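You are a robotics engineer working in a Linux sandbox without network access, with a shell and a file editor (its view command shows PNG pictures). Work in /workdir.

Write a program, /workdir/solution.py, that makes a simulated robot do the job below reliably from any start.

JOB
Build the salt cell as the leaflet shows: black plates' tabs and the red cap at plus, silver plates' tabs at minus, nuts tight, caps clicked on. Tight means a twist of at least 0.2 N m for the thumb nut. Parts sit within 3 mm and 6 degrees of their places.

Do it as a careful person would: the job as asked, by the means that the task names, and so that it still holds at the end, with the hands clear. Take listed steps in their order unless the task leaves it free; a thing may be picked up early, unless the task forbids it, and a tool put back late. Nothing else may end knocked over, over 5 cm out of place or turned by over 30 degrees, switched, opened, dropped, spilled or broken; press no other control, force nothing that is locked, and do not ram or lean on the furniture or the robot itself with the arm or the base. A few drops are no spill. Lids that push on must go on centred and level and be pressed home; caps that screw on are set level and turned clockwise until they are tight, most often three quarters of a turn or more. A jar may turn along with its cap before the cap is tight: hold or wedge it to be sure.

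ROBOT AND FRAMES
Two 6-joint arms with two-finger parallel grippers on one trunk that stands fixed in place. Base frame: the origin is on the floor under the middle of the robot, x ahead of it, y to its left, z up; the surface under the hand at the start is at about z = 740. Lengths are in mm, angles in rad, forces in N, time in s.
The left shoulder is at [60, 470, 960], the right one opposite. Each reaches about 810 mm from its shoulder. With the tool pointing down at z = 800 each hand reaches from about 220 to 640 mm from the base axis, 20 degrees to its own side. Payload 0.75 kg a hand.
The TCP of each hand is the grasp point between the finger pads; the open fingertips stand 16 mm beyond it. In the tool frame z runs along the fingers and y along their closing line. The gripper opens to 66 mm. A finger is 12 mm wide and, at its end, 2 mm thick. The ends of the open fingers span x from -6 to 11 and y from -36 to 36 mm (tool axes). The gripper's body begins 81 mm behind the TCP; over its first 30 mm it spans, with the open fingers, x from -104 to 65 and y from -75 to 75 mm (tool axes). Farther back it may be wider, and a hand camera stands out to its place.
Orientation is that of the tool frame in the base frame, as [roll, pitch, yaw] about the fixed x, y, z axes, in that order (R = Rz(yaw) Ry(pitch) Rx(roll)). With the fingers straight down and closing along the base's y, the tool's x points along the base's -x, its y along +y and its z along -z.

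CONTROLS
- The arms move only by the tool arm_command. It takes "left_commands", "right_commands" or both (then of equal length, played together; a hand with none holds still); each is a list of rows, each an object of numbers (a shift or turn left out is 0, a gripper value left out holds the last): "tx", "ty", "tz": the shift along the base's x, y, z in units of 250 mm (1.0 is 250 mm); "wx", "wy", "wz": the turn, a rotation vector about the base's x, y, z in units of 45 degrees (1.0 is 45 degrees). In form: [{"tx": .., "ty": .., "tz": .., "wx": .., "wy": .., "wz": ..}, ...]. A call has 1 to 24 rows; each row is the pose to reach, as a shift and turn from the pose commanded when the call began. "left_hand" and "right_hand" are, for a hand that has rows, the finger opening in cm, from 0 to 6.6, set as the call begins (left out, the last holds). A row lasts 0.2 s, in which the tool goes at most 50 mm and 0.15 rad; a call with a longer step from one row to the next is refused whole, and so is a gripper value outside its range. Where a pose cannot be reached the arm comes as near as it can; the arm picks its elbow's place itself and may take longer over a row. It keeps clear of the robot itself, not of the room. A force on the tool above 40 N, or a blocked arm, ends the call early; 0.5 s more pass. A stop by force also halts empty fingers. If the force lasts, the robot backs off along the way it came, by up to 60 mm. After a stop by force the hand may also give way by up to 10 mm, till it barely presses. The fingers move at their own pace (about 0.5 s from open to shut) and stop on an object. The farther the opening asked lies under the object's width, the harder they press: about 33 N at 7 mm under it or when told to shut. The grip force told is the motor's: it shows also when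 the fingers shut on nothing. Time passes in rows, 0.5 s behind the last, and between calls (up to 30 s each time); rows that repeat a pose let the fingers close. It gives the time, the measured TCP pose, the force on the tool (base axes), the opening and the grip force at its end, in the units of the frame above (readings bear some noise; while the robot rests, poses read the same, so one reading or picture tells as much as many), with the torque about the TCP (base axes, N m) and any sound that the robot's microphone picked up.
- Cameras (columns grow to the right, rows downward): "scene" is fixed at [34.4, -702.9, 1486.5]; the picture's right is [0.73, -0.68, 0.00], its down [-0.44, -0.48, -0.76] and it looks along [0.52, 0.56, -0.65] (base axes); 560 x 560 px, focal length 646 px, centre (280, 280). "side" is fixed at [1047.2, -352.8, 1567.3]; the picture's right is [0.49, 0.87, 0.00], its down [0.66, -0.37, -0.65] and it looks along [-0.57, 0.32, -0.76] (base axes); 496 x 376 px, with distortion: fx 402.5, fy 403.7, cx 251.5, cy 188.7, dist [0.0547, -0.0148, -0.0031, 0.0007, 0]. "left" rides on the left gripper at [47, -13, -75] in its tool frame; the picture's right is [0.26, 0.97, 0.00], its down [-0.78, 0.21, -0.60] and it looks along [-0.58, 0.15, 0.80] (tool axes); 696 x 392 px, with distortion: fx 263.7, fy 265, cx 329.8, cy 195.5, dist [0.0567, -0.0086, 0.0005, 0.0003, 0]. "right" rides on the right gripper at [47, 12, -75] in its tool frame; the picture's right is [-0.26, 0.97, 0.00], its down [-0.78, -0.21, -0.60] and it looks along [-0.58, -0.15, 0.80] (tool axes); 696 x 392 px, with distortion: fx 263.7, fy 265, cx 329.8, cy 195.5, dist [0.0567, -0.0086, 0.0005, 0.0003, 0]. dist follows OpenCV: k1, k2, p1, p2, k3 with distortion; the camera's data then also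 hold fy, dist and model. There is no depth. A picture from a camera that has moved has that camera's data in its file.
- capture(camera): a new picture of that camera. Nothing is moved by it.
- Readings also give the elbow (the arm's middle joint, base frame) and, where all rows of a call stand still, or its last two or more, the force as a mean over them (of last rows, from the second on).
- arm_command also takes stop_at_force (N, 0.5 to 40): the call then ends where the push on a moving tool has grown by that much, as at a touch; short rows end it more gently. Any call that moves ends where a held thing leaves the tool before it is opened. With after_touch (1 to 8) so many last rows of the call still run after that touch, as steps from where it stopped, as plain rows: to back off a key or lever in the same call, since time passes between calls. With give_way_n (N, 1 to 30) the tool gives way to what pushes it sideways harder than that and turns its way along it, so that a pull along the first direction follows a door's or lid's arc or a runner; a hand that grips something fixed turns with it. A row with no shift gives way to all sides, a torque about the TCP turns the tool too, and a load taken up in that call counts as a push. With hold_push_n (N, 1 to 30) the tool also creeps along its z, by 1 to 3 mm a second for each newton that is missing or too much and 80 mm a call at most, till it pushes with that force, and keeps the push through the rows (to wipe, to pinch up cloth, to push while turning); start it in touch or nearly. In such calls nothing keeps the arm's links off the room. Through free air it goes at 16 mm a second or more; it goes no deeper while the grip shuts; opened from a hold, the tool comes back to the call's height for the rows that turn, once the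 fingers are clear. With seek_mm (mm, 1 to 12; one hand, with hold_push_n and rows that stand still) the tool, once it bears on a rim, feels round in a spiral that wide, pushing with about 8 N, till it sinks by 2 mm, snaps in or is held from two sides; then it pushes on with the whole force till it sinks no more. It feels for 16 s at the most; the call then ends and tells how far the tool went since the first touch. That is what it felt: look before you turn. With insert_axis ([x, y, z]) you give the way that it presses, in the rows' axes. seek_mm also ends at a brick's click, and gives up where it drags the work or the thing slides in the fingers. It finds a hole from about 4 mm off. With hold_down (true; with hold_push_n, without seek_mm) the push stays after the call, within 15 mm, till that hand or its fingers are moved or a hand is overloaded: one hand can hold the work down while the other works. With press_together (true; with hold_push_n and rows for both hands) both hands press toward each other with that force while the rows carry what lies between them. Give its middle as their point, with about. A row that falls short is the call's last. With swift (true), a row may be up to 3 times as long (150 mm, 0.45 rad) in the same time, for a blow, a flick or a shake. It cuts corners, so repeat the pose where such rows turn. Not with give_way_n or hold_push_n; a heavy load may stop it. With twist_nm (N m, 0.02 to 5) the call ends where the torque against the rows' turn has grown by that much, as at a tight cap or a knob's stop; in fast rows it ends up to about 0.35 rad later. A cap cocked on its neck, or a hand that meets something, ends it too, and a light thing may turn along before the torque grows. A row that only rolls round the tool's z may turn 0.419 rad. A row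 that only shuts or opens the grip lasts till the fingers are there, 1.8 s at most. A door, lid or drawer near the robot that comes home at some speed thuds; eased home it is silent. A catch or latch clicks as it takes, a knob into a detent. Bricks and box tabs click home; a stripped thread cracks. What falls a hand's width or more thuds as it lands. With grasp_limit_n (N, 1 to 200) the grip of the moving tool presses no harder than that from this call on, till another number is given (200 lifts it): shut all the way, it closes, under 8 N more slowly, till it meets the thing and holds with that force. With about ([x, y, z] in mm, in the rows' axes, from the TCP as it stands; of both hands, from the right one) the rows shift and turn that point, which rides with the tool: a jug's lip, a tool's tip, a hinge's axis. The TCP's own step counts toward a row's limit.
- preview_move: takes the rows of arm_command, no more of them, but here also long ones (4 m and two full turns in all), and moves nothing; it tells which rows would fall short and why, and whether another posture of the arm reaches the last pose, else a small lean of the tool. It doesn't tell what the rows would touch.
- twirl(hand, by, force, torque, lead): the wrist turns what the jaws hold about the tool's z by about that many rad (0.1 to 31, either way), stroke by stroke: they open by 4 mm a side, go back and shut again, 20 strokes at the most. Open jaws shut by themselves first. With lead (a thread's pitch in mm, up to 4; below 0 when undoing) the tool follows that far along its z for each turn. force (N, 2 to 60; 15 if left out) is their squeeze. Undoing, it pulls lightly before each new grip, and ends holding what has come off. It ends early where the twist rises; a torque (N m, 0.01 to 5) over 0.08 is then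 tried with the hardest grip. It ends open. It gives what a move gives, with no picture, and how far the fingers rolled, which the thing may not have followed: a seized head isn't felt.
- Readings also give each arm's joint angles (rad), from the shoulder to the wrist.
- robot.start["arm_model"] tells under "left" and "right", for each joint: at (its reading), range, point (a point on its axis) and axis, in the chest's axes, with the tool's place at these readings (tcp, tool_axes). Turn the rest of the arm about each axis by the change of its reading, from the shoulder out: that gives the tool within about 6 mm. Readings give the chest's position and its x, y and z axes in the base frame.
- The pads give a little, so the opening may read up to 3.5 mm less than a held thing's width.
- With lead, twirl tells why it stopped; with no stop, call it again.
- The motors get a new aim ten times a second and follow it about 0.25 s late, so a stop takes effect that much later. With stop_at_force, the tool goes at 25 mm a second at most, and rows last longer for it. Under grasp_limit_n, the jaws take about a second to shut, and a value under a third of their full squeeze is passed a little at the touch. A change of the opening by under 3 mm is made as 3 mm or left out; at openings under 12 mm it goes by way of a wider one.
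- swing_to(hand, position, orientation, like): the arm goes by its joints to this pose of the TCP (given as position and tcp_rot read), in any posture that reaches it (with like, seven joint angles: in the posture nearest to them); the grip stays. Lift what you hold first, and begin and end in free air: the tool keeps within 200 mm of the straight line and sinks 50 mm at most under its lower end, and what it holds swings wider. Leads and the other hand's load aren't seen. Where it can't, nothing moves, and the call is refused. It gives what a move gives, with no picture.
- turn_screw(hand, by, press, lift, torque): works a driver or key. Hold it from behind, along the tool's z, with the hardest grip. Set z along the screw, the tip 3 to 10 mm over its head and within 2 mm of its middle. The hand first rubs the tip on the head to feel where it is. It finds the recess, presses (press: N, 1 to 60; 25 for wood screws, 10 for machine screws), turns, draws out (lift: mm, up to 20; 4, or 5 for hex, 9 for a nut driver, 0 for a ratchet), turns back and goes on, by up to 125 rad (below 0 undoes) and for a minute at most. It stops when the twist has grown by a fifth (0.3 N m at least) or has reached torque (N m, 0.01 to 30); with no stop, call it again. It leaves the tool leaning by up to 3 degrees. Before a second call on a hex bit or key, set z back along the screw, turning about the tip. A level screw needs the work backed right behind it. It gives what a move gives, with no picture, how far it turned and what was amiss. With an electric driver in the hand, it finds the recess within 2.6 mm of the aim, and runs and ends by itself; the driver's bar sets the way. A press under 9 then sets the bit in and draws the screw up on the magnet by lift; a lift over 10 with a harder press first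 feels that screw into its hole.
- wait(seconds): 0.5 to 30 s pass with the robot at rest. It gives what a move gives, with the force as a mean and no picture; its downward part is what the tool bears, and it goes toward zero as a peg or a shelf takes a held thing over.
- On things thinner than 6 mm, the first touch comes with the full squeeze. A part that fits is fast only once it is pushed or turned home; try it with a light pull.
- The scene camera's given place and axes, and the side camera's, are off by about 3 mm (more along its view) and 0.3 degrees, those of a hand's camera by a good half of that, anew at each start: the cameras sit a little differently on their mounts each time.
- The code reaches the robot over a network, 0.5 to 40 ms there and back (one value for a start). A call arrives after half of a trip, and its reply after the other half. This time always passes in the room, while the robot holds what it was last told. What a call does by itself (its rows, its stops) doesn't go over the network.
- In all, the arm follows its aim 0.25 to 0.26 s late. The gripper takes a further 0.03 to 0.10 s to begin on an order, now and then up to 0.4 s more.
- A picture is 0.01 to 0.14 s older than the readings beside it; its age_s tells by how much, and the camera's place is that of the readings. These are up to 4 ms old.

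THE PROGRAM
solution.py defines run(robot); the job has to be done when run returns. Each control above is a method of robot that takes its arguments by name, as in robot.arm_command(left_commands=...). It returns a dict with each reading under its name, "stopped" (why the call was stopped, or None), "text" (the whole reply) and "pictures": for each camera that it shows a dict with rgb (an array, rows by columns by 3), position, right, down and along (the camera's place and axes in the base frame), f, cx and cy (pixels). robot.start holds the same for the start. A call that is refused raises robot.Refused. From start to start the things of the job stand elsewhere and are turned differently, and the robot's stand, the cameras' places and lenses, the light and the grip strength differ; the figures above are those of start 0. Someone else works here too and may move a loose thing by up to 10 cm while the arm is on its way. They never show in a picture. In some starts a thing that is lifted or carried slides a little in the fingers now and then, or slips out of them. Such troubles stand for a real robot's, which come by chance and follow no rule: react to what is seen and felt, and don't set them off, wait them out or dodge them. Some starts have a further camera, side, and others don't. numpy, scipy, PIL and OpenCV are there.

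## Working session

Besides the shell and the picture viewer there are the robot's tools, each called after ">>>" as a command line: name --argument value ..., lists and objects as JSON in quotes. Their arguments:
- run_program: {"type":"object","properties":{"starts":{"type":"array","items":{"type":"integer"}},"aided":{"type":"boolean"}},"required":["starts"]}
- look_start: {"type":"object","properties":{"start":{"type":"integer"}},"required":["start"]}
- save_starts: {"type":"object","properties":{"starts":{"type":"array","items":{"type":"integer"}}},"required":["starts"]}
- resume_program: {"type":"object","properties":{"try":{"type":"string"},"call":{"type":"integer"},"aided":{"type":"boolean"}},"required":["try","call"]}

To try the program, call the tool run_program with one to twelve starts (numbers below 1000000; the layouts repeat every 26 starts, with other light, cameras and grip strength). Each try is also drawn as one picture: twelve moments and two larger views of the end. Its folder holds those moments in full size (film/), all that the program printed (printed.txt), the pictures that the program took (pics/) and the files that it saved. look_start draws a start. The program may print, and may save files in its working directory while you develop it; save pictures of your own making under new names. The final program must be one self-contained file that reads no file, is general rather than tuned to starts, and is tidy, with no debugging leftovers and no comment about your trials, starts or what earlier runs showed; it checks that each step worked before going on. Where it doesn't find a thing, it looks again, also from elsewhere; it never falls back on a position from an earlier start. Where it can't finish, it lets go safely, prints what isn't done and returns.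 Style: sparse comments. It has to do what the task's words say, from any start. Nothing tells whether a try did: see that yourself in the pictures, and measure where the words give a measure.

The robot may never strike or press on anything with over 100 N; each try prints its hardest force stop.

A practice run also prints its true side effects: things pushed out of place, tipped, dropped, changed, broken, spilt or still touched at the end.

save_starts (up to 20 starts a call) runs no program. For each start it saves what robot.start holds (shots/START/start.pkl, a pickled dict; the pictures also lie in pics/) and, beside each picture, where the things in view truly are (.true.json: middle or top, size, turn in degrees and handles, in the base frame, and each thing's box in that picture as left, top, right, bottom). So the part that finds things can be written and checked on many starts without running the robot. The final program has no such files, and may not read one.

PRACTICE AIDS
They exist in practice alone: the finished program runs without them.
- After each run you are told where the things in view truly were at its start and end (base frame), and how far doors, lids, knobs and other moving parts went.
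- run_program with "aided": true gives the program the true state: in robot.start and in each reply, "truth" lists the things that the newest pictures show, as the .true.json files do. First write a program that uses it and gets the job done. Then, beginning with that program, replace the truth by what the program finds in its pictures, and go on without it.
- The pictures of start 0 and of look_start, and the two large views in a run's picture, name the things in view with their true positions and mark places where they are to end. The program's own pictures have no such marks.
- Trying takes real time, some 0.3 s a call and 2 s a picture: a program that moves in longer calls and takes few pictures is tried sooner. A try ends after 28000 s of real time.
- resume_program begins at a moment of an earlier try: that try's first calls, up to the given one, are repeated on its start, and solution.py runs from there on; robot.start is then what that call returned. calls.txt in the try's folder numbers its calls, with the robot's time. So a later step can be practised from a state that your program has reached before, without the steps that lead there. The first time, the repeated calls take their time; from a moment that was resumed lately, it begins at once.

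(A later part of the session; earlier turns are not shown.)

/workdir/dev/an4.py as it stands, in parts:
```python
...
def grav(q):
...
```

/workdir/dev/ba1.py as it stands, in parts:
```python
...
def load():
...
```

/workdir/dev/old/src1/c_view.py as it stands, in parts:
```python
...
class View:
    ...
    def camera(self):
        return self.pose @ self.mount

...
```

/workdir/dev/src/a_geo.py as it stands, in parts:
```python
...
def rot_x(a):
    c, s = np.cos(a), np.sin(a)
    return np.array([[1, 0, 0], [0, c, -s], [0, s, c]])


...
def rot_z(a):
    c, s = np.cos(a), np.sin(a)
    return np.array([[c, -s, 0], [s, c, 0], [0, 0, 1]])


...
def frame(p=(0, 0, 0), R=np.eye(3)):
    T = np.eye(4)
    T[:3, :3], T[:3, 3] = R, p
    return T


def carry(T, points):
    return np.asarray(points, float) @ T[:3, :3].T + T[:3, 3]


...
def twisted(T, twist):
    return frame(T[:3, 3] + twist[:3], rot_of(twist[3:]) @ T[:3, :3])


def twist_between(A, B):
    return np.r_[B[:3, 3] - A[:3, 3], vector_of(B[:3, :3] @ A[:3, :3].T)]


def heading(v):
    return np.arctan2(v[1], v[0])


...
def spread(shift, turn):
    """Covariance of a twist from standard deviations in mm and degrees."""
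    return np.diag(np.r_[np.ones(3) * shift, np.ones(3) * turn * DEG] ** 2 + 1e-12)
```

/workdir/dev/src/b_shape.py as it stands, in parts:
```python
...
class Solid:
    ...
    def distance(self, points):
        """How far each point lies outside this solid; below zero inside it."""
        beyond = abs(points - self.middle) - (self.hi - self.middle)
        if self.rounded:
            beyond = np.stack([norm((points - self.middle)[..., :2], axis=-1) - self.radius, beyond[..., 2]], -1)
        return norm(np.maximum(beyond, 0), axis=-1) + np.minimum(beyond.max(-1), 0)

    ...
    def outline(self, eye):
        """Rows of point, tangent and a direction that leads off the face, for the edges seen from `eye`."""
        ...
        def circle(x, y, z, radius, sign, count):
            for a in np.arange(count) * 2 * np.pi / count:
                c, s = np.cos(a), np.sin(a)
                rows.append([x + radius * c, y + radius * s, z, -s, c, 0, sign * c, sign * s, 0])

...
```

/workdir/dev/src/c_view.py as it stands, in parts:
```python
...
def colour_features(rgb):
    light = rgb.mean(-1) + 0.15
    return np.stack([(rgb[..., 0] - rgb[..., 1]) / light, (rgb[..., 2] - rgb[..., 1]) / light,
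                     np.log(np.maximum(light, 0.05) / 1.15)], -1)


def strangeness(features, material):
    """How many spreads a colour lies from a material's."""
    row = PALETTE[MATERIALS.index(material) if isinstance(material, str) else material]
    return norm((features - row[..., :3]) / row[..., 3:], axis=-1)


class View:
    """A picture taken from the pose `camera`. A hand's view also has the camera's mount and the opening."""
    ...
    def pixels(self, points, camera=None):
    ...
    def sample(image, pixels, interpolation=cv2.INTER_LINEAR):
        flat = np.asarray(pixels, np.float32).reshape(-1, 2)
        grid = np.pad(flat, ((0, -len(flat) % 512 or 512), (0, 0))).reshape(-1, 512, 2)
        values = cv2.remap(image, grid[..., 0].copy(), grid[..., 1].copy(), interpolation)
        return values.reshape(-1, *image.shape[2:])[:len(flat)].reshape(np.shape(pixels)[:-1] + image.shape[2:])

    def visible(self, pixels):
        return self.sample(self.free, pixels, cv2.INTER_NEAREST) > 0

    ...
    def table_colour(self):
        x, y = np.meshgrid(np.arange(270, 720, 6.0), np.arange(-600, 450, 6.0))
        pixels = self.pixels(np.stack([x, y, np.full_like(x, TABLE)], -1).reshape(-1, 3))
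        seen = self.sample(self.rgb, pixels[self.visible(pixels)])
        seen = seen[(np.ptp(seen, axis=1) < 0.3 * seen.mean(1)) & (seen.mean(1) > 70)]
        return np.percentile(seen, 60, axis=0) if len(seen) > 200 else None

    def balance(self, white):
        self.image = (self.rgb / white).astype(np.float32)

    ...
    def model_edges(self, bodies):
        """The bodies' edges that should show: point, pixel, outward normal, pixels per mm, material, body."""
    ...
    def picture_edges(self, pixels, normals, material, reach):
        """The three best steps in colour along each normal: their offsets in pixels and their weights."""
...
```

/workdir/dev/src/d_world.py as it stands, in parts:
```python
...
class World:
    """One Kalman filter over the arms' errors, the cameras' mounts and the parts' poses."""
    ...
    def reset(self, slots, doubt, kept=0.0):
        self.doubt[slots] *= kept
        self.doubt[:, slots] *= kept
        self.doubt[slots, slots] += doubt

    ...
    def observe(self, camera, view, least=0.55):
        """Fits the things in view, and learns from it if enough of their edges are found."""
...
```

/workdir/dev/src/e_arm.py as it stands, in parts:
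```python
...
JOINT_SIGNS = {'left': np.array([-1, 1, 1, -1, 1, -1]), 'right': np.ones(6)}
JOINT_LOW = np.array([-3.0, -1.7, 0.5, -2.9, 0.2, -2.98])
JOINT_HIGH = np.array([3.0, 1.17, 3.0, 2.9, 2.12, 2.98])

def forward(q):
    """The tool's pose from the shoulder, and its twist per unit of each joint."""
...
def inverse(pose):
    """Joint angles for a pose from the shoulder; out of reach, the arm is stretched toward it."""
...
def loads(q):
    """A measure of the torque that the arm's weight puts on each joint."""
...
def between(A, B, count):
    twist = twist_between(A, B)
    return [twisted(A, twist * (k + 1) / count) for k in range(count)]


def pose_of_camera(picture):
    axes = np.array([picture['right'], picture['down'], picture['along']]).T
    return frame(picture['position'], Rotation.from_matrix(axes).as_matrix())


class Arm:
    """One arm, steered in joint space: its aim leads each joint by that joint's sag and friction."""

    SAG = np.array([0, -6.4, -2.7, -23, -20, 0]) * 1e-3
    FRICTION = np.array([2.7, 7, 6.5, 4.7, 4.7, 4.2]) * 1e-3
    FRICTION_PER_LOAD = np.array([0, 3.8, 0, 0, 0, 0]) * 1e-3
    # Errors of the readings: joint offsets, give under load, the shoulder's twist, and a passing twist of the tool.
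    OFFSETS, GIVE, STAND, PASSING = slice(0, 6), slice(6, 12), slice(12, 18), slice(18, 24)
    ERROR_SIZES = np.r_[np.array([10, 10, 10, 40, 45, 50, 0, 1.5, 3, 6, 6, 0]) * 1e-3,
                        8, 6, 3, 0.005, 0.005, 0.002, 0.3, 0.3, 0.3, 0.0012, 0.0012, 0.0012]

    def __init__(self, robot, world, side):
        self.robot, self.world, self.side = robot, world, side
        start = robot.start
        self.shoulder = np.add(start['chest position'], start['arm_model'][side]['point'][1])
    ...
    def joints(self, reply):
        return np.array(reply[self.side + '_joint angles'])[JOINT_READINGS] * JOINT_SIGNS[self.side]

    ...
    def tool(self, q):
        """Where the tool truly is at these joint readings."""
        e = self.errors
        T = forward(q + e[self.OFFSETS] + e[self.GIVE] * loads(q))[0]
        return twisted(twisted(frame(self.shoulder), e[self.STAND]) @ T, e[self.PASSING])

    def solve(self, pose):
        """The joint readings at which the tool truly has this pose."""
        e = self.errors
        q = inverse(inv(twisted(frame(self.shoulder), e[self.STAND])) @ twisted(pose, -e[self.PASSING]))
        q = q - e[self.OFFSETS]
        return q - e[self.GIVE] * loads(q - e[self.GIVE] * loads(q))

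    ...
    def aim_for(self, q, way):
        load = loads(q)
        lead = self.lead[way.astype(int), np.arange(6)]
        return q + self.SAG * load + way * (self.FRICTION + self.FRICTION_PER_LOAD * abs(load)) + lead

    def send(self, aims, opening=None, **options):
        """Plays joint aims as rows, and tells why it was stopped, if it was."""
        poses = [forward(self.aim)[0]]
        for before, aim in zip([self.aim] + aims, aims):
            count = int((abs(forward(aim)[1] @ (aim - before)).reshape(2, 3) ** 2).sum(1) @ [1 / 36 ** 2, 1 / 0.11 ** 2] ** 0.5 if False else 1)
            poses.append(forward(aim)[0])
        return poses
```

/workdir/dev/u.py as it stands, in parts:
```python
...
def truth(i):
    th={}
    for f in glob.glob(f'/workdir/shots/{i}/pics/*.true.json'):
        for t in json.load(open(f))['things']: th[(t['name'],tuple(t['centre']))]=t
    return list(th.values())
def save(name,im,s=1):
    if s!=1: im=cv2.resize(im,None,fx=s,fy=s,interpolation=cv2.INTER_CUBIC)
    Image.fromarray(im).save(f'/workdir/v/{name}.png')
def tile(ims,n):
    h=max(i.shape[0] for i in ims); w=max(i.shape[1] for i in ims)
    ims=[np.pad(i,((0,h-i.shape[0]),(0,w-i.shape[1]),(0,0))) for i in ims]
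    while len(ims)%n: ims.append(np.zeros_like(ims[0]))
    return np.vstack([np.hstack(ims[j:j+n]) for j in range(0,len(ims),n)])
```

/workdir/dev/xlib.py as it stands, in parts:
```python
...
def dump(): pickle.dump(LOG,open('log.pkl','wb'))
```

```bash
cd /workdir/dev; python - <<'E'
s=open('src/e_arm.py').read()
s=s[:s.index('    def send(self')]+'''    def send(self, aims, opening, options):
        """Plays joint aims as rows. Tells why the robot stopped, if it did."""
        rows = []
        for before, aim in zip([self.aim] + aims, aims):
            step = twist_between(forward(before)[0], forward(aim)[0])
            rows += list(np.linspace(before, aim, int(max(norm(step[:3]) / 42, norm(step[3:]) / 0.125)) + 2)[1:])
        if opening is not None:
            options = {**options, self.side + '_hand': float(np.clip(opening, 0, 66)) / 10}
        for first in range(0, len(rows), 24):
            start = forward(self.aim)[0]
            commands = [dict(zip(ROW_KEYS, (twist_between(start, forward(aim)[0]) / ROW_UNITS).tolist()))
                        for aim in rows[first:first + 24]]
            self.reply = self.robot.arm_command(**{self.side + '_commands': commands}, **options)
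            self.aim = rows[first:first + 24][-1]
            if self.reply['stopped']:
                return self.reply['stopped']
        return None

    def follow(self, path, opening=None, pause=0, free=True, **options):
        """Leads the joints along a path, after `pause` rows for the fingers. In free air it learns their friction."""
        aims, q, way = [self.aim] * pause, self.q, self.way
        for number, target in enumerate(path):
            moves = ((target - q) * way > 0) | (abs(target - q) > self.SLACK)
            way = np.where(moves, np.sign(target - q), way)
            if number == 0 and (way != self.way).any():
                aims.append(self.aim_for(q, way))
            q = np.where(moves, target, q)
            aims.append(self.aim_for(q, way))
        stopped = self.send(aims + aims[-1:], opening, options)
        read = self.joints(self.reply)
        now = np.where(abs(read - q) < 0.9e-3, q, read)
        if stopped:
            self.aim, way = read, np.zeros(6)
        elif free and len(path):
            lead = self.lead[way.astype(int), np.arange(6)] + q - now
            self.lead[way.astype(int), np.arange(6)] = np.clip(lead, -self.LEAD_LIMIT, self.LEAD_LIMIT)
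        self.way = way
        self.arrive(now)
        return stopped

    def arrive(self, q):
        kept = np.exp(-norm(q - self.q) / 0.25)
        J = forward(q)[1] * np.minimum(0.4 * abs(q - self.q) + 1e-4, 0.55e-3)
        passing = slice(self.slots.start + self.PASSING.start, self.slots.stop)
        self.world.reset(passing, (1 - kept ** 2) * np.diag(self.ERROR_SIZES[self.PASSING] ** 2) + J @ J.T, kept)
        self.errors[self.PASSING] *= kept
        self.q, self.pose = q, self.tool(q)

    def line(self, start, end, step=25.0):
        twist = twist_between(start, end)
        count = int(max(norm(twist[:3]), 250 * norm(twist[3:])) / step) + 1
        return [self.solve(pose) for pose in between(start, end, count)]

    def go(self, pose, step=25.0, **options):
        return self.follow(self.line(self.pose, pose, step), **options)

    def grip(self, opening, **options):
        return self.follow([], opening, pause=3, **options)

    def look(self):
        picture = self.robot.capture(camera=self.side)['pictures'][self.side]
        view = View(picture, self.camera.pose, self.camera.seat, self.opening)
        if self.white is None:
            self.white = view.table_colour()
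        view.balance(self.white)
        view.fitted = self.world.observe(self.camera, view)
        return view
'''
s=s.replace("""    # Errors of the readings""","""    LEAD_LIMIT = np.array([4, 10, 6, 5, 5, 5]) * 1e-3
    SLACK = np.array([0.5, 0.7, 0.7, 0.3, 0.3, 0.3]) * 1e-3
    # Errors of the readings""")
s=s.replace("JOINT_LOW = np.array([-3.0, -1.7, 0.5, -2.9, 0.2, -2.98])\nJOINT_HIGH = np.array([3.0, 1.17, 3.0, 2.9, 2.12, 2.98])","JOINT_LOW = np.array([-3.0, -1.7, 0.5, -2.9, 0.2, -3.03])\nJOINT_HIGH = np.array([3.0, 1.17, 3.0, 2.9, 2.12, 3.03])\nROW_KEYS = ('tx', 'ty', 'tz', 'wx', 'wy', 'wz')\nROW_UNITS = np.array([250, 250, 250, 45 * DEG, 45 * DEG, 45 * DEG])")
open('src/e_arm.py','w').write(s)
E
cat > eng.py <<'E'
import os,glob
for f in sorted(glob.glob('/workdir/dev/src/*.py')): exec(compile(open(f).read(),f,'exec'))
import pickle,json
from PIL import Image
np.set_printoptions(precision=2,suppress=True,linewidth=170)
def toolof(r,h): return frame(r[h+'_position'],Rotation.from_euler('xyz',r[h+'_tcp_rot']).as_matrix())
exec(open('/workdir/dev/devlib.py').read())
from u import save,tile,start,truth
E
cat > devlib.py <<'E'

import pickle, time
np.set_printoptions(precision=2,suppress=True,linewidth=170)
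KIND={'anode plate':'black plate','cathode plate':'silver plate','clamp bar':'bar','spacer ring':'ring','thumb nut':'nut'}
def tpose(t):
    y=t['yaw']*DEG;c=np.array(t['centre'],float);c[2]=t['foot_top_z'][0]
    if 'plate' in t['name']:
        R=rot_z(y+np.pi/2);return frame(c-R[:,1]*10.9,R)
    return frame(c,rot_z(y-np.pi/2))
def draw(v,bodies,s=1.5,box=None):
    im=cv2.resize((v.rgb*np.where(v.free>0,1,.7)[...,None]).astype(np.uint8),None,fx=s,fy=s,interpolation=cv2.INTER_CUBIC)
    pts,px,n,g,m,o=v.model_edges(bodies)
    if len(px):
        off,w=v.picture_edges(px,n,m,np.full(len(px),3.));ok=(w*np.exp(-.5*off**2)).max(1)>.2
        for p,k in zip(px,ok): cv2.circle(im,tuple(np.round((p+.5)*s-.5).astype(int)),1,(0,255,0) if k else (255,0,255),-1)
    if box is not None: im=im[int(box[1]*s):int(box[3]*s),int(box[0]*s):int(box[2]*s)]
    return im
def bodies_of(w): return [(t.solids,t.pose) for t in w.things]
def tw(t): return np.r_[t[:3],t[3:]/DEG]
E
cat > t5.py <<'E'
from eng import *
from an4 import grav
q=np.array([.3,.5,1.2,.4,.8,1.]);g=grav(q);print(loads(q),g[1,:3].sum(),g[2,:3].sum(),g[3,2],g[4,2], inverse(forward(q)[0]))
G,scenes,V=pickle.load(open('ba1.pkl','rb'))
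class RB: pass
for st in (7,19,0):
    rb=RB();rb.start=start(st);w=World();arms={h:Arm(rb,w,h) for h in('left','right')}
    w.add('cell',twisted(scenes[st]['pose'][0],np.array([1,-1,0,0,0,.003])),spread([2,2,.05],[.02,.02,.3]))
    for t in truth(st): w.add(KIND[t['name']],tpose(t),spread([2,2,.1],[.05,.05,1]))
    L=[l for l in pickle.load(open(f'/workdir/runs/006_start{st}/log.pkl','rb')) if l['tag']=='cal']
    for h in arms:
        a=arms[h];Ls=[l for l in L if l['h']==h][::2];order=np.random.default_rng(0).permutation(len(Ls))[:14];E=[];t0=time.time()
        for i in order:
            l=Ls[i];a.reply=l['r'];a.arrive(a.joints(l['r']));rb.capture=lambda camera:{'pictures':{h:l['pic']}}
            p0=a.camera.pose;v=a.look();d=twist_between(p0,a.camera.pose)
            E.append('%.1f/%.2f%s'%(norm(d[:3]),norm(d[3:])/DEG,'' if v.fitted else'X'))
        print(st,h,*E,'t',round((time.time()-t0)/14,2));print('   ',a.errors[:12]*1e3,a.errors[12:15],a.camera.seat[:3,3],np.sqrt(np.diag(w.doubt)[a.camera.slots][:3]))
E
OMP_NUM_THREADS=1 python t5.py; python an7.py | tail -13
```

```text
[ 0.   4.1  2.2 -0.1  0.2  0. ] 4.146129408931958 2.185252377513632 -0.0923410570206568 0.18131107406976643 [0.3 0.5 1.2 0.4 0.8 1. ]
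7 left 17.2/3.11 4.0/1.03 2.8/0.43 1.6/0.19 1.4/0.07 1.1/0.13 0.5/0.07 0.8/0.11 0.9/0.17 1.0/0.11 0.9/0.15 0.3/0.11 0.4/0.05 0.4/0.08 t 0.12
    [  8.5  -8.3  -4.9 -31.6  42.7   9.8   0.    0.4  -2.2   1.6   0.2   0. ] [ 6.   1.9 -0.6] [ 48.1 -14.7 -74.9] [0.4 0.3 0.5]
7 right 10.7/3.91 7.0/0.13 0.3/0.16 0.9/0.07 1.3/0.22 0.2/0.21 0.8/0.14 1.6/0.30 0.7/0.14 0.4/0.06 0.8/0.10 0.5/0.09 0.7/0.03 0.3/0.06 t 0.11
    [-11.8  -3.9   4.5  43.8 -33.8   9.    0.   -0.1  -0.4  -4.3   1.9  -0. ] [-5.1 -3.   0.5] [ 45.9  15.1 -73. ] [0.2 0.2 0.5]
19 left 10.7/4.67 1.6/0.19 1.5/0.16 0.9/0.14 0.7/0.18 0.9/0.05 1.0/0.31 0.4/0.04 1.0/0.06 0.4/0.05 0.8/0.11 0.4/0.08 0.4/0.02 0.5/0.16 t 0.1
    [-1.3  3.6 -4.3  8.2 65.4 29.7 -0.  -0.1  1.2  3.4 -3.2  0. ] [11.8 -0.1  2.3] [ 47.5 -12.2 -76.3] [0.4 0.3 0.5]
19 right 1.9/1.65 4.2/1.31 2.1/0.20 2.4/0.40 0.9/0.35 2.0/0.34 0.6/0.18 1.7/0.21 1.9/0.34 0.9/0.13 0.4/0.07 1.6/0.28 0.5/0.13 0.9/0.21 t 0.11
    [ -2.1   5.8   0.8   9.8 -19.6 -39.9  -0.    0.2  -0.3  -0.5  -0.8   0. ] [-2.8 -1.3  1.2] [ 46.3  14.2 -75.6] [0.3 0.2 0.5]
0 left 5.6/1.78 1.9/0.56 0.7/0.11 1.4/0.13 0.9/0.09 1.1/0.08 0.2/0.11 1.0/0.08 0.8/0.12 0.1/0.05 0.2/0.09 0.3/0.10 1.0/0.14 0.4/0.03 t 0.11
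    [  4.2   0.2   8.2  -9.    3.4 -18.   -0.   -0.1  -2.   -1.   -1.2   0. ] [ 1.8 -1.   2. ] [ 49.4 -13.4 -76. ] [0.4 0.3 0.5]
0 right 6.3/6.24 3.4/0.39 1.3/0.19 0.6/0.17 1.1/0.14 1.5/0.09 1.0/0.11 0.4/0.20 1.0/0.19 1.0/0.13 0.6/0.10 0.7/0.05 0.7/0.15 0.8/0.08 t 0.12
    [ -4.7  -6.9  -4.   21.3 -27.2  84.7  -0.    0.9   1.   -0.3   1.3   0. ] [-5.3 -2.3  2. ] [ 48.8  12.7 -75.1] [0.2 0.2 0.6]
[ -2.28   7.9    2.06 -17.84  17.15  21.21   7.48  17.15   0.21   4.34] 0.5180984070267777 8036
[[-0.16 -2.55  0.98]
 [-1.69  2.88  1.42]
 [ 0.11  1.04 -0.9 ]
 [-1.82  0.45 -0.27]
 [ 2.13  0.03 -0.43]
 [ 1.46 -0.82 -0.76]]
[[ 47.16 -11.87 -75.84]
 [ 47.52  11.79 -75.15]
 [ 47.21 -12.89 -76.38]
 [ 46.65  13.07 -75.  ]
 [ 47.62 -13.19 -76.5 ]
 [ 46.62  13.27 -75.04]]
```

```bash
cd /workdir/dev; cat > t6.py <<'E'
from eng import *
G,scenes,V=pickle.load(open('ba1.pkl','rb'))
L=[l for l in pickle.load(open('/workdir/runs/005_start7/log.pkl','rb')) if l['tag']=='cell' and l['kind']=='cap']
VV=[v for v in V if v['l']['tag']=='cell']
BOX=[((-30,22),(-52,52),(-100,-70)),((-104,-55),(-23,23),(-135,-92)),((38,62),(0,24),(-92,-70)),((-25,25),(-32,32),(-180,-100))]
ims=[];k=0
for a,b in zip(L,L[1:]):
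    if a['h']=='right':
        d=VV[k];k+=1
        if b['h']!='scene': continue
        v=View(b['pic'],pose_of_camera(b['pic']));T=d['pose'];c=v.pixels(carry(T,[-15,0,-75])).astype(int)
        x0,y0=c-65;s=4
        im=cv2.resize(np.clip((b['pic']['rgb'][y0:y0+130,x0:x0+130]/255.)**.55*255,0,255).astype(np.uint8),None,fx=s,fy=s,interpolation=cv2.INTER_CUBIC)
        for bx,col in zip(BOX,[(255,0,0),(0,255,0),(255,255,0),(0,255,255)]):
            C=np.array([[x,y,z] for x in bx[0] for y in bx[1] for z in bx[2]],float);P=((v.pixels(carry(T,C))-[x0,y0]+.5)*s).astype(int)
            for i in range(8):
                for j in range(i):
                    if (C[i]!=C[j]).sum()==1: cv2.line(im,tuple(P[i]),tuple(P[j]),col,1)
        ims.append(im)
print(len(ims));save('a',tile([ims[i] for i in(0,2,3,4,5,8)],3))
E
python t6.py
```

```text
13
```

View /workdir/v/a.png

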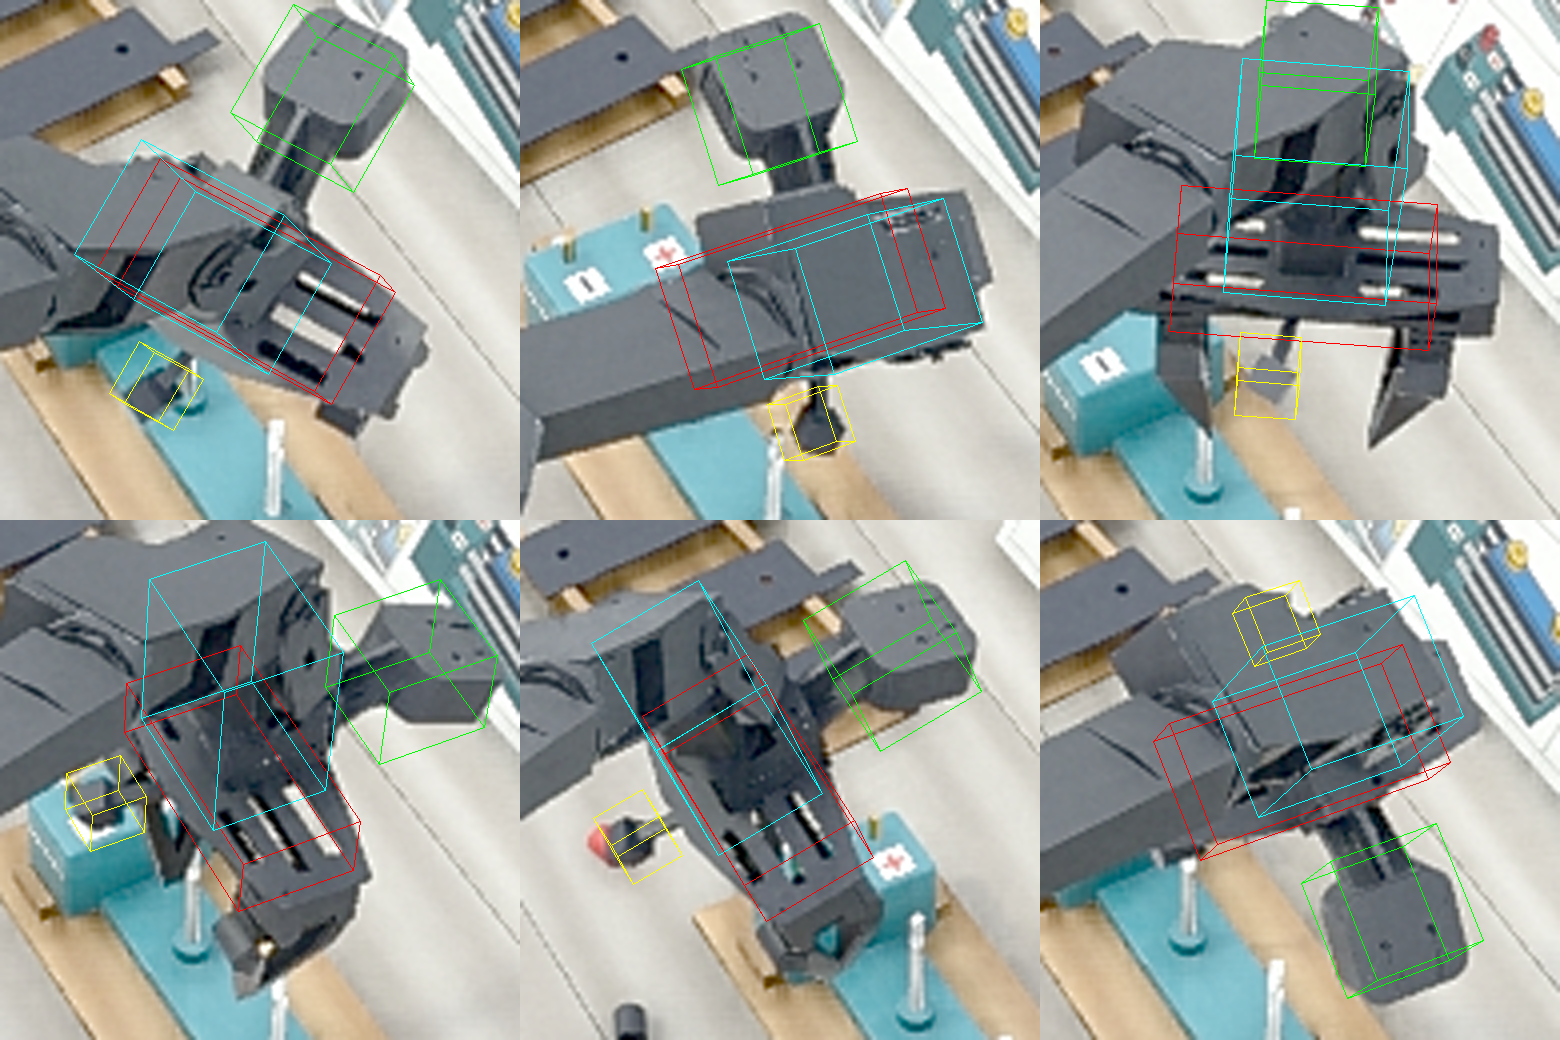

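```bash
cd /workdir/dev; cat > t7.py <<'E'
from eng import *
G,scenes,V=pickle.load(open('ba1.pkl','rb'))
P=[]
for st in (7,19,0):
    P+=[l['pic'] for l in pickle.load(open(f'/workdir/runs/006_start{st}/log.pkl','rb')) if l['tag']=='cal']
    if st==7: P+=[l['pic'] for l in pickle.load(open('/workdir/runs/005_start7/log.pkl','rb')) if l['tag']=='cell' and l['kind']=='cap' and l['h'] in('left','right')]
def ortho(v,T,xr,yr,s):
    x,y=np.meshgrid(np.arange(*xr,1/s),np.arange(yr[1],yr[0],-1/s))
    px=v.pixels(carry(T,np.stack([x,y,0*x],-1)));im=v.sample(v.rgb,px,cv2.INTER_CUBIC).clip(0,255).astype(np.uint8).copy()
    for k in range(int(yr[0]/20)*20,yr[1],20): cv2.putText(im,str(k),(0,int((yr[1]-k)*s)+4),0,.4,(255,0,0));cv2.line(im,(30,int((yr[1]-k)*s)),(40,int((yr[1]-k)*s)),(255,0,0))
    for k in range(int(xr[0]/20)*20,xr[1],20): cv2.putText(im,str(k),(int((k-xr[0])*s),10),0,.4,(255,0,0));cv2.line(im,(int((k-xr[0])*s),12),(int((k-xr[0])*s),22),(255,0,0))
    return im,v.visible(px).mean()
ims=[]
for st,name in((7,'cathode'),(0,'cathode'),(7,'anode'),(19,'anode')):
    S=scenes[st];I=[i for i,n in enumerate(S['names']) if name in n or(name=='cathode' and 'bar' in n)];I.sort(key=lambda i:S['pose'][i][1,3]);T=S['pose'][I[1]]
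    best=[]
    for d,p in zip(V,P):
        if d['st']!=st or not d['good']: continue
        v=View(p,d['pose']@d['mount'],d['mount'],66);e=v.camera[:3,3]-T[:3,3]
        x,y=np.meshgrid(np.arange(-120,121,20),np.arange(-80,81,20));vis=v.visible(v.pixels(carry(T,np.stack([x,y,0*x],-1)))).mean()
        best.append((vis*2+e[2]/norm(e)-norm(e)/500,v))
    v=max(best,key=lambda b:b[0])[1];print(carry(inv(T),v.camera[:3,3]),[carry(inv(T),S['pose'][i][:3,3]) for i in I])
    ims.append(ortho(v,T,(-150,150),(-100,100),2.4)[0])
save('a',tile(ims,2))
E
python t7.py
```

```text
[ -26.17 -126.67  288.52] [array([80.34, -0.58,  0.  ]), array([-0.,  0.,  0.]), array([-79.95,  -0.36,   0.  ])]
[ 71.66 -25.33 287.99] [array([79.96, -0.07,  0.  ]), array([0., 0., 0.]), array([-79.96,  -0.05,   0.  ])]
[-63.05  28.48 241.94] [array([80.14,  0.11,  0.  ]), array([-0., -0.,  0.]), array([-80.01,   0.07,   0.  ])]
[ 74.32 -96.85 254.65] [array([80.12, -0.04,  0.  ]), array([0., 0., 0.]), array([-80.19,   0.04,   0.  ])]
```

View /workdir/v/a.png

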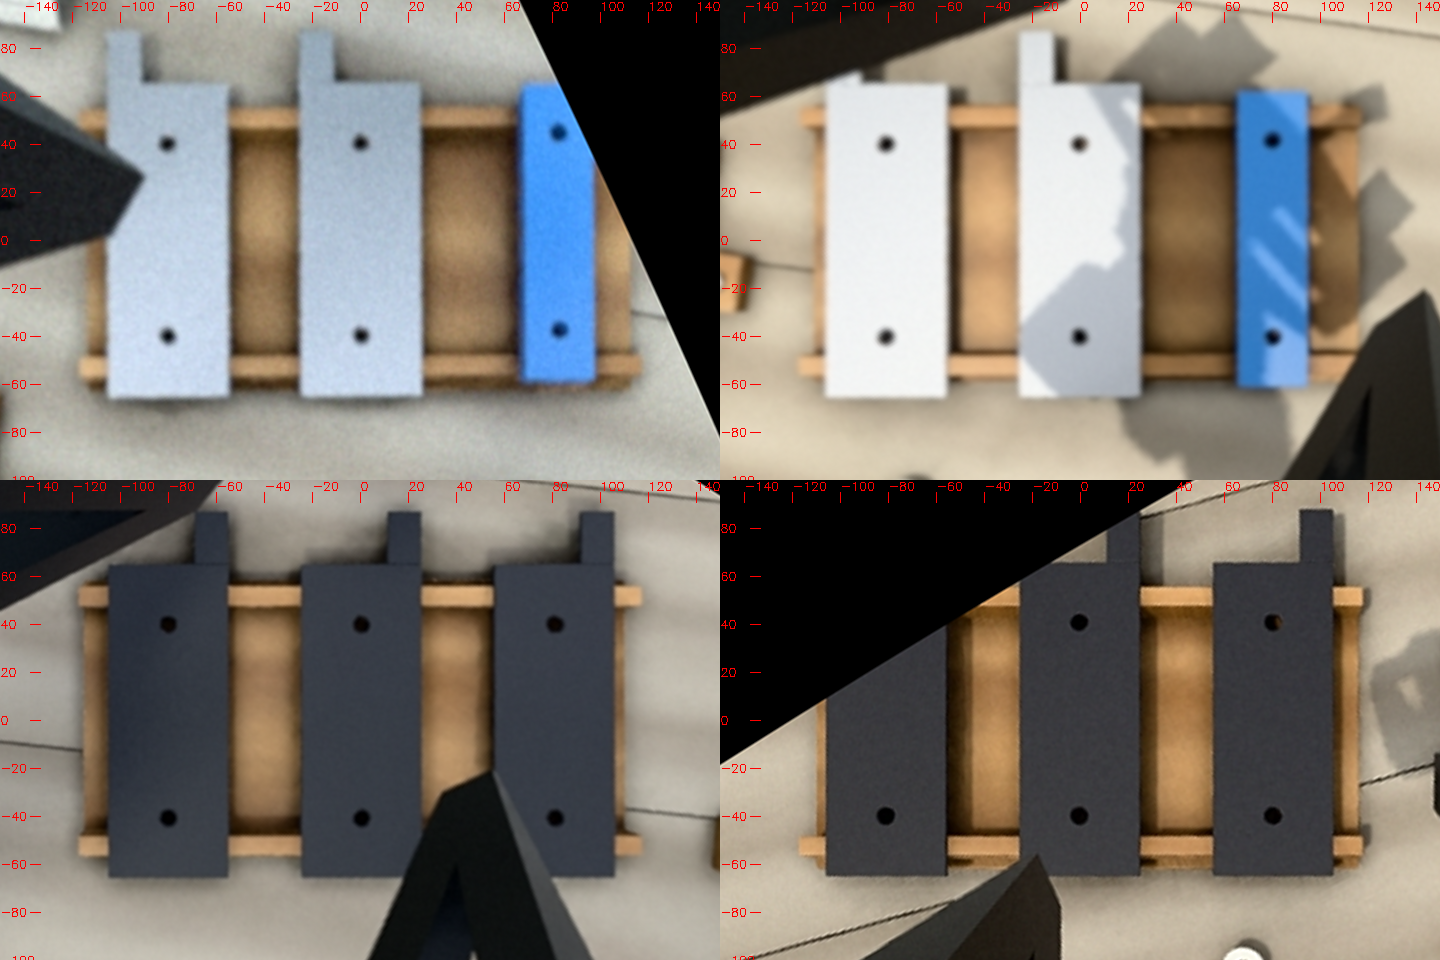

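```bash
cd /workdir/dev; cat > t8.py <<'E'
from eng import *
ims=[]
for st in range(26):
    p=start(st)['pictures']['scene'];v=View(p,pose_of_camera(p))
    y,x=np.meshgrid(np.arange(520,-700,-4.),np.arange(900,200,-4.))
    im=v.sample(v.rgb,v.pixels(np.stack([x,y,0*x+740],-1))).astype(np.uint8).copy()
    for k in(750,800): im[int((900-k)/4),::3]=(255,0,0)
    im[::3,130]=(255,0,0);cv2.putText(im,str(st),(3,170),0,.5,(255,0,0),2);ims.append(im)
save('a',tile(ims,5))
E
python t8.py
```

```text
(no output)
```

View /workdir/v/a.png

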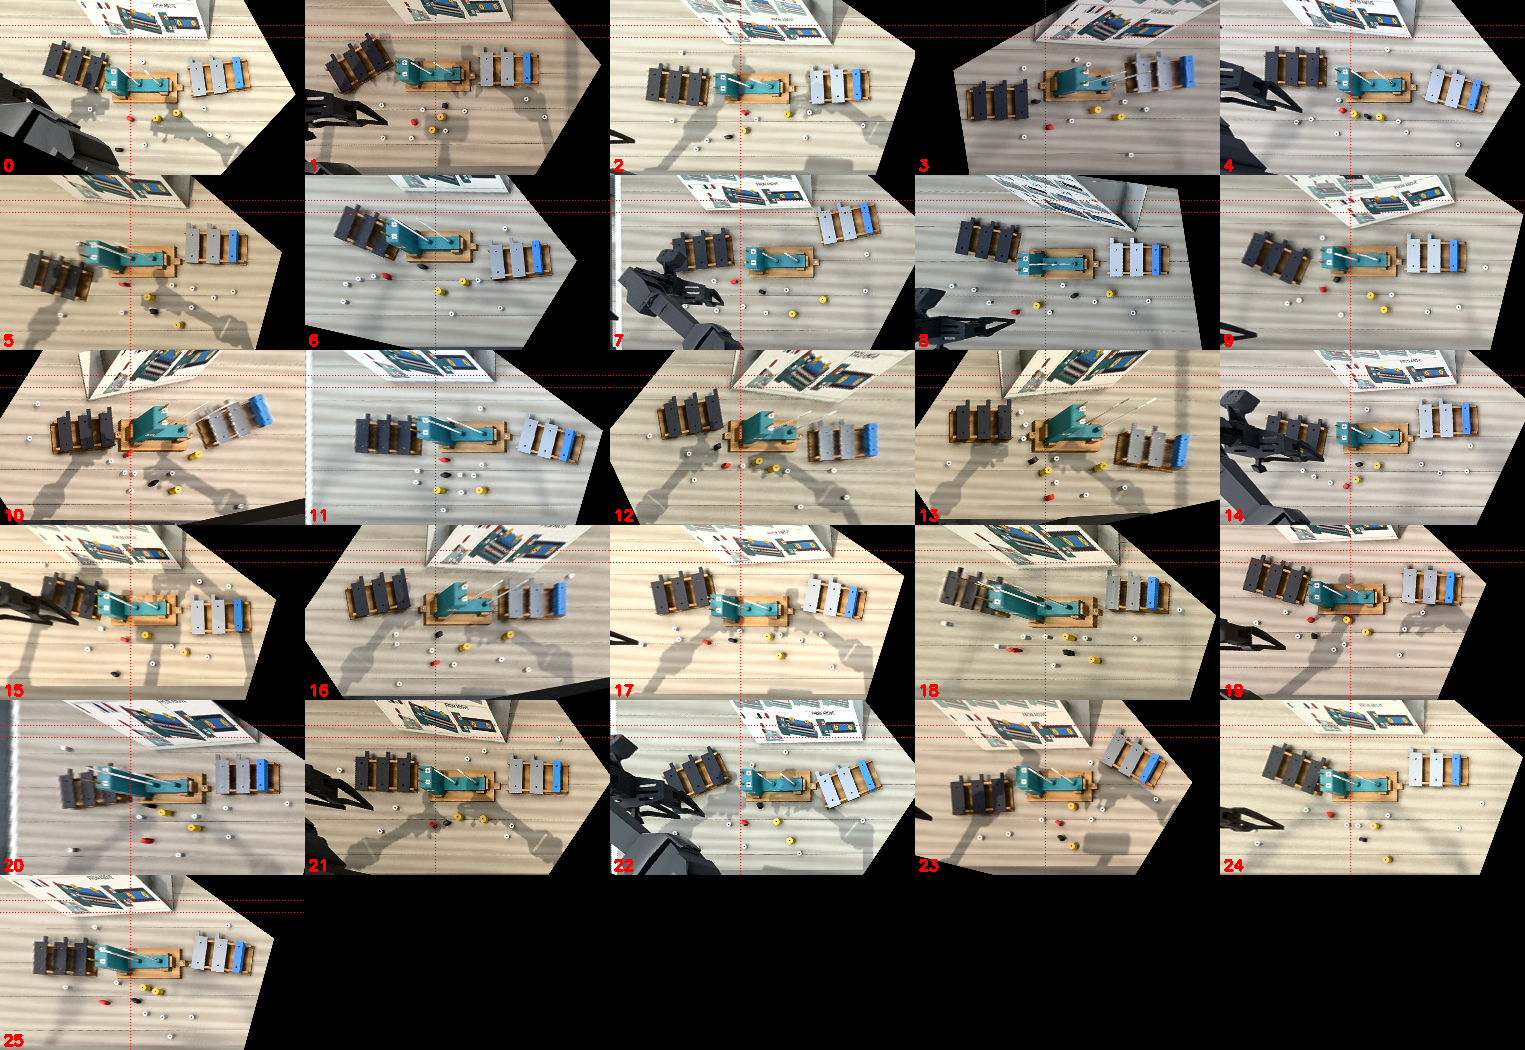

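```bash
cd /workdir/dev; cat > src/f_find.py <<'E'


# ---------------------------------------------------------------- finding things

RACK_TOP = TABLE + 14
STOCK = {'cell': 1, 'black plate': 3, 'silver plate': 2, 'bar': 1, 'nut': 2, 'red cap': 1, 'black cap': 1, 'ring': 8}
CAP_RADIUS, CAP_LENGTH = 7, 18
REACH = 745
GRID = 1.5
GRID_X, GRID_Y = np.meshgrid(np.arange(170, 830, GRID), np.arange(-760, 620, GRID), indexing='ij')
WITHIN_REACH = np.hypot(GRID_X - 60, abs(GRID_Y) - 470) < REACH


def resting(kind, x, y, yaw, level):
    if 'cap' in kind:
        R = rot_z(yaw) @ rot_x(-np.pi / 2)
        return frame(np.array([x, y, level + CAP_RADIUS]) - R[:, 2] * CAP_LENGTH / 2, R)
    return frame((x, y, level), rot_z(yaw))


def stencils(kind, yaw):
    """For each height of a kind's main colour: a filter that rewards its face and punishes what lies around it."""
    main = 'teal' if kind == 'cell' else MATERIALS[SHAPES[kind][0].material]
    faces = [s for s in SHAPES[kind] if MATERIALS[s.material] == main and s.edges]
    if 'cap' in kind:
        faces = [box(main, (-CAP_RADIUS, CAP_RADIUS), (-CAP_LENGTH / 2, CAP_LENGTH / 2), (0, CAP_RADIUS))]
    half = int(max(norm(np.maximum(abs(s.lo), abs(s.hi))[:2]) for s in faces) / GRID) + 6
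    spots = np.stack(np.meshgrid(*[np.arange(-half, half + 1) * GRID] * 2, [0], indexing='ij'), -1)[:, :, 0] @ rot_z(yaw)
    gaps = [s.distance(spots + s.middle * UP) for s in faces]
    outside = np.min(gaps, 0)
    filters = []
    for top in sorted({s.hi[2] for s in faces}):
        gap = np.min([g for g, s in zip(gaps, faces) if s.hi[2] == top], 0)
        face, around = gap < 0, (outside > 1) & (gap < 7)
        hole = np.any([norm(spots[..., :2] - (x, y), axis=-1) < r - 0.5 for x, y, r in faces[0].holes] or [0 * face], 0)
        face &= ~hole
        weights = face / face.sum() - around / around.sum()
        if kind == 'ring':
            weights = (weights + face / face.sum() - hole / hole.sum()) / 2
        filters.append((top, weights.astype(np.float32)))
    return main, filters


def candidates(view, kind, level, area):
    """Poses at which the picture's colours look like this kind, the best first."""
    features = colour_features(view.image)
    yaws = [0] if kind in ('ring', 'nut') else np.arange(0, np.pi * (1 if kind == 'bar' or 'cap' in kind else 2), 7.5 * DEG)
    rows, columns = np.nonzero(area)
    window = np.s_[max(rows.min() - 60, 0):rows.max() + 60, max(columns.min() - 60, 0):columns.max() + 60]
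    x, y = GRID_X[window], GRID_Y[window]
    maps, scores = {}, []
    for yaw in yaws:
        main, filters = stencils(kind, yaw)
        for top, _ in filters:
            if top not in maps:
                pixels = view.pixels(np.stack([x, y, np.full_like(x, level + top)], -1))
                seen = view.sample(features, pixels)
                like = seen[..., 2] + seen[..., 1] - seen[..., 0] if kind == 'ring' else np.exp(-strangeness(seen, main) ** 2 / 8)
                maps[top] = (like * view.visible(pixels)).astype(np.float32)
        scores.append(np.mean([cv2.filter2D(maps[top], -1, weights) for top, weights in filters], 0))
    best, turn = np.max(scores, 0) * area[window], np.argmax(scores, 0)
    peaks = np.argwhere((best == cv2.dilate(best, np.ones((11, 11)))) & (best > 0.1))
    peaks = sorted(map(tuple, peaks), key=lambda peak: -best[peak])[:6 * STOCK[kind]]
    return [(best[peak], resting(kind, x[peak], y[peak], yaws[turn[peak]], level)) for peak in peaks]


def try_out(view, kind, pose, others, doubt):
    """Fits one thing alone. Gives the share of its edges that are found, and its pose."""
    basis = np.zeros((len(others) + 2, 6, 6))
    basis[1] = np.sqrt(doubt)
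    unknowns, _, sought, found = view.fit([(SHAPES[kind], pose), *others], basis)
    whole = sum(len(solid.outline(carry(inv(pose), view.camera[:3, 3]))) for solid in SHAPES[kind])
    return found[0] / max(sought[0], 0.45 * whole), twisted(pose, basis[1] @ unknowns)
E
cat > t9.py <<'E'
from eng import *
import sys
R={}
for st in range(26):
    p=start(st)['pictures']['scene'];v=View(p,pose_of_camera(p));v.balance(v.table_colour());T=truth(st);t0=time.time()
    for kind in STOCK:
        lev=RACK_TOP if 'plate' in kind or kind=='bar' else TABLE
        C=candidates(v,kind,lev,WITHIN_REACH);P=[tpose(t) for t in T if KIND[t['name']]==kind];o=[]
        for sc,pose in C[:STOCK[kind]*2+2]:
            m,p2=try_out(v,kind,pose,[],spread([2,2,.1],[.05,.05,.1 if kind in('ring','nut') else 15 if 'cap' in kind else 4]))
            d=min([norm(p2[:3,3]-q[:3,3]) for q in P] or [-1]);o.append((sc,m,d,*p2[:2,3],heading(p2[:3,0])/DEG))
        R[st,kind]=np.array(o).reshape(-1,6)
    print(st,round(time.time()-t0,1),'cell',R[st,'cell'][0][[0,1,3,4,5]],'red',R[st,'red cap'][:2,:2].ravel(),'blk',R[st,'black cap'][:3,:2].ravel())
pickle.dump(R,open('det.pkl','wb'))
for kind in ('black plate','silver plate','bar','nut','ring'):
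    A=np.vstack([R[st,kind] for st in range(26)]);ok=A[:,2]<10
    print(kind,ok.sum(),'of',26*STOCK[kind],'true sc',np.percentile(A[ok,0],[0,5,50]),'m',np.percentile(A[ok,1],[0,5,50]),'false sc',np.percentile(A[~ok,0],[50,95,100]),'m',np.percentile(A[~ok,1],[50,95,100]))
E
OMP_NUM_THREADS=1 python t9.py
```

```text
0 9.1 cell [  0.59   0.97 547.88 -95.56  -0.05] red [0.49 0.91 0.23 0.56] blk [0.46 0.85 0.42 0.45 0.39 0.4 ]
1 7.9 cell [  0.55   0.93 593.66 -47.95   0.47] red [0.43 0.59 0.3  0.56] blk [0.4  0.81 0.36 0.51 0.36 0.88]
2 8.4 cell [   0.56    0.96  544.47 -107.24    0.07] red [0.46 0.93 0.24 0.84] blk [0.38 0.97 0.35 0.62 0.34 0.55]
3 7.8 cell [   0.34    0.89  556.45 -150.17    0.32] red [0.43 0.   0.35 0.92] blk [0.4  0.02 0.38 0.62 0.34 0.  ]
4 6.2 cell [   0.52    0.97  549.18 -151.21   -0.11] red [0.42 0.   0.27 0.51] blk [0.4  0.82 0.38 0.74 0.38 0.  ]
5 6.3 cell [  0.49   0.72 551.22 -90.57   0.57] red [0.45 0.66 0.19 0.38] blk [0.43 0.69 0.28 0.63 0.27 0.59]
6 7.8 cell [  0.4    0.95 609.57 -55.5   -0.4 ] red [0.39 0.13 0.19 0.46] blk [0.52 0.   0.42 0.71 0.36 0.  ]
7 9.1 cell [   0.56    0.86  549.79 -200.87    0.28] red [0.45 0.92 0.27 0.79] blk [0.45 0.   0.4  0.88 0.35 1.  ]
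8 10.4 cell [   0.64    0.93  546.92 -105.19   -0.14] red [0.4  0.92 0.3  0.34] blk [0.47 0.5  0.46 0.   0.38 0.75]
9 9.0 cell [   0.56    0.38  560.08  -73.52 -179.77] red [0.39 0.   0.21 0.63] blk [0.42 0.57 0.34 0.   0.34 0.  ]
10 8.8 cell [  0.3    0.21 610.63 -62.47  85.8 ] red [0.45 0.67 0.18 0.56] blk [0.43 0.33 0.43 0.44 0.42 0.07]
11 9.0 cell [   0.45    0.93  550.7  -191.42    0.29] red [0.39 0.   0.2  0.54] blk [0.34 0.74 0.34 0.57 0.33 0.57]
12 8.4 cell [  0.38   0.21 620.23 -57.17  90.33] red [0.44 0.95 0.18 0.02] blk [0.47 0.95 0.42 0.86 0.4  0.8 ]
13 8.8 cell [   0.29    0.38  538.94 -112.9    21.38] red [0.43 0.72 0.17 0.34] blk [0.48 0.46 0.44 0.39 0.43 0.32]
14 8.9 cell [   0.55    0.94  545.77 -139.9     0.01] red [0.43 0.   0.27 0.85] blk [0.39 0.   0.38 0.74 0.38 0.77]
15 8.1 cell [  0.56   0.94 558.03 -90.66   0.19] red [0.43 1.   0.19 0.25] blk [0.37 0.77 0.33 0.13 0.33 0.  ]
16 7.7 cell [  0.37   0.21 627.79 -51.9   95.96] red [0.48 1.   0.17 0.12] blk [0.49 0.92 0.42 0.69 0.36 0.67]
17 7.9 cell [   0.58    0.98  554.78 -101.95   -0.11] red [0.42 0.96 0.18 0.  ] blk [0.39 0.83 0.37 0.95 0.34 0.  ]
18 8.6 cell [   0.45    0.55  547.88 -115.59   -0.42] red [0.42 0.   0.19 0.47] blk [0.4  0.   0.37 0.   0.35 0.96]
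19 8.6 cell [  0.59   0.95 603.26 -39.01   0.16] red [0.42 0.96 0.29 0.8 ] blk [0.43 0.   0.36 0.88 0.33 0.  ]
20 7.9 cell [   0.45    0.63  543.36 -212.98   -0.24] red [0.41 0.   0.19 0.  ] blk [0.44 0.62 0.43 0.89 0.4  0.  ]
21 8.0 cell [   0.55    0.97  556.34 -140.7     0.34] red [0.31 0.98 0.3  0.71] blk [0.36 0.1  0.36 0.5  0.34 0.25]
22 7.8 cell [   0.55    0.89  553.05 -189.39    0.2 ] red [0.42 0.88 0.3  0.88] blk [0.41 0.22 0.37 0.18 0.37 0.  ]
23 9.2 cell [  0.52   0.95 553.07 -96.49   0.13] red [0.47 0.96 0.2  0.56] blk [0.41 0.88 0.4  0.38 0.4  0.79]
24 8.3 cell [  0.54   0.97 553.92 -96.67  -0.06] red [0.39 0.   0.18 0.  ] blk [0.43 0.78 0.37 0.75 0.34 0.82]
25 7.3 cell [   0.56    0.91  543.84 -118.66   -0.05] red [0.41 0.81 0.19 0.  ] blk [0.37 0.52 0.34 0.85 0.33 0.  ]
black plate 39 of 78 true sc [0.33 0.43 0.55] m [0.39 0.8  0.98] false sc [0.34 0.57 0.65] m [0.55 1.   1.  ]
silver plate 39 of 52 true sc [0.64 0.68 0.81] m [0.75 0.93 1.  ] false sc [0.33 0.71 0.88] m [0.54 0.89 1.  ]
bar 21 of 26 true sc [0.45 0.46 0.66] m [0.56 0.78 1.  ] false sc [0.24 0.4  0.82] m [0.4  0.83 1.  ]
nut 36 of 52 true sc [0.24 0.26 0.41] m [0.3  0.57 0.97] false sc [0.26 0.4  0.45] m [0.51 0.94 1.  ]
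ring 123 of 208 true sc [0.37 0.42 0.64] m [0.3 0.7 1. ] false sc [0.5  0.82 1.07] m [0.24 1.   1.  ]
```

```bash
cd /workdir/dev; cat > hp.py <<'E'
from eng import *
G,scenes,V=pickle.load(open('ba1.pkl','rb'))
P=[]
for st in (7,19,0):
    P+=[l['pic'] for l in pickle.load(open(f'/workdir/runs/006_start{st}/log.pkl','rb')) if l['tag']=='cal']
    if st==7: P+=[l['pic'] for l in pickle.load(open('/workdir/runs/005_start7/log.pkl','rb')) if l['tag']=='cell' and l['kind']=='cap' and l['h'] in('left','right')]
WB={}
def hv(i):
    d=V[i];k=d['st'],d['h']
    if k not in WB:
        c=[View(P[j],e['pose']@e['mount'],e['mount'],66).table_colour() for j,e in list(enumerate(V))[::6] if (e['st'],e['h'])==k];WB[k]=np.median([x for x in c if x is not None],0)
    v=View(P[i],d['pose']@d['mount'],d['mount'],66);v.balance(WB[k]);return v
E
cat > t10.py <<'E'
from hp import *
ims=[]
for st in (7,19,0):
    p=start(st)['pictures']['scene'];v=View(p,pose_of_camera(p));v.balance(v.table_colour())
    T=truth(st)
    pts=[candidates(v,'red cap',TABLE,WITHIN_REACH)[0][1][:3,3],{7:[455,-170,747],19:[450,-20,747],0:[310,60,747]}[st],[tpose(t)[:3,3]+[0,0,8] for t in T if 'nut' in t['name']][0]]
    print([c[1][:3,3] for c in candidates(v,'black cap',TABLE,WITHIN_REACH)[:6]])
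    for X in pts:
        L=[]
        for i,d in enumerate(V):
            if d['st']!=st or not d['good'] or i%2: continue
            v=View(P[i],d['pose']@d['mount'],d['mount'],66);px=v.pixels(X)
            if 40<px[0]<655 and 25<px[1]<360 and v.visible(px[None])[0]: L.append((norm(X-v.camera[:3,3]),i,px.astype(int)))
        for dist,i,px in (sorted(L,key=lambda l:l[0])+[(0,0,np.array([50,50]))]*3)[:3]:
            ims.append(cv2.resize(P[i]['rgb'][px[1]-25:px[1]+25,px[0]-30:px[0]+30],None,fx=3,fy=3,interpolation=cv2.INTER_CUBIC))
save('a',tile(ims,9))
E
python t10.py
```

```text
[array([336.5, 488. , 747. ]), array([384.5,  59. , 747. ]), array([436.33, -79.31, 747.  ]), array([391.69,  95.67, 747.  ]), array([440., 182., 747.]), array([ 771.5, -332.5,  747. ])]
[array([465.5, 140. , 747. ]), array([770., 329., 747.]), array([ 171.5, -334. ,  747. ]), array([ 723.5, -332.5,  747. ]), array([750.5 , 266.29, 747.  ]), array([530., 533., 747.])]
[array([300.5,  33.5, 747. ]), array([285.5 , 287.29, 747.  ]), array([275.  , 266.29, 747.  ]), array([732.5, 257. , 747. ]), array([227.  , 162.79, 747.  ]), array([254.  , 219.79, 747.  ])]
```

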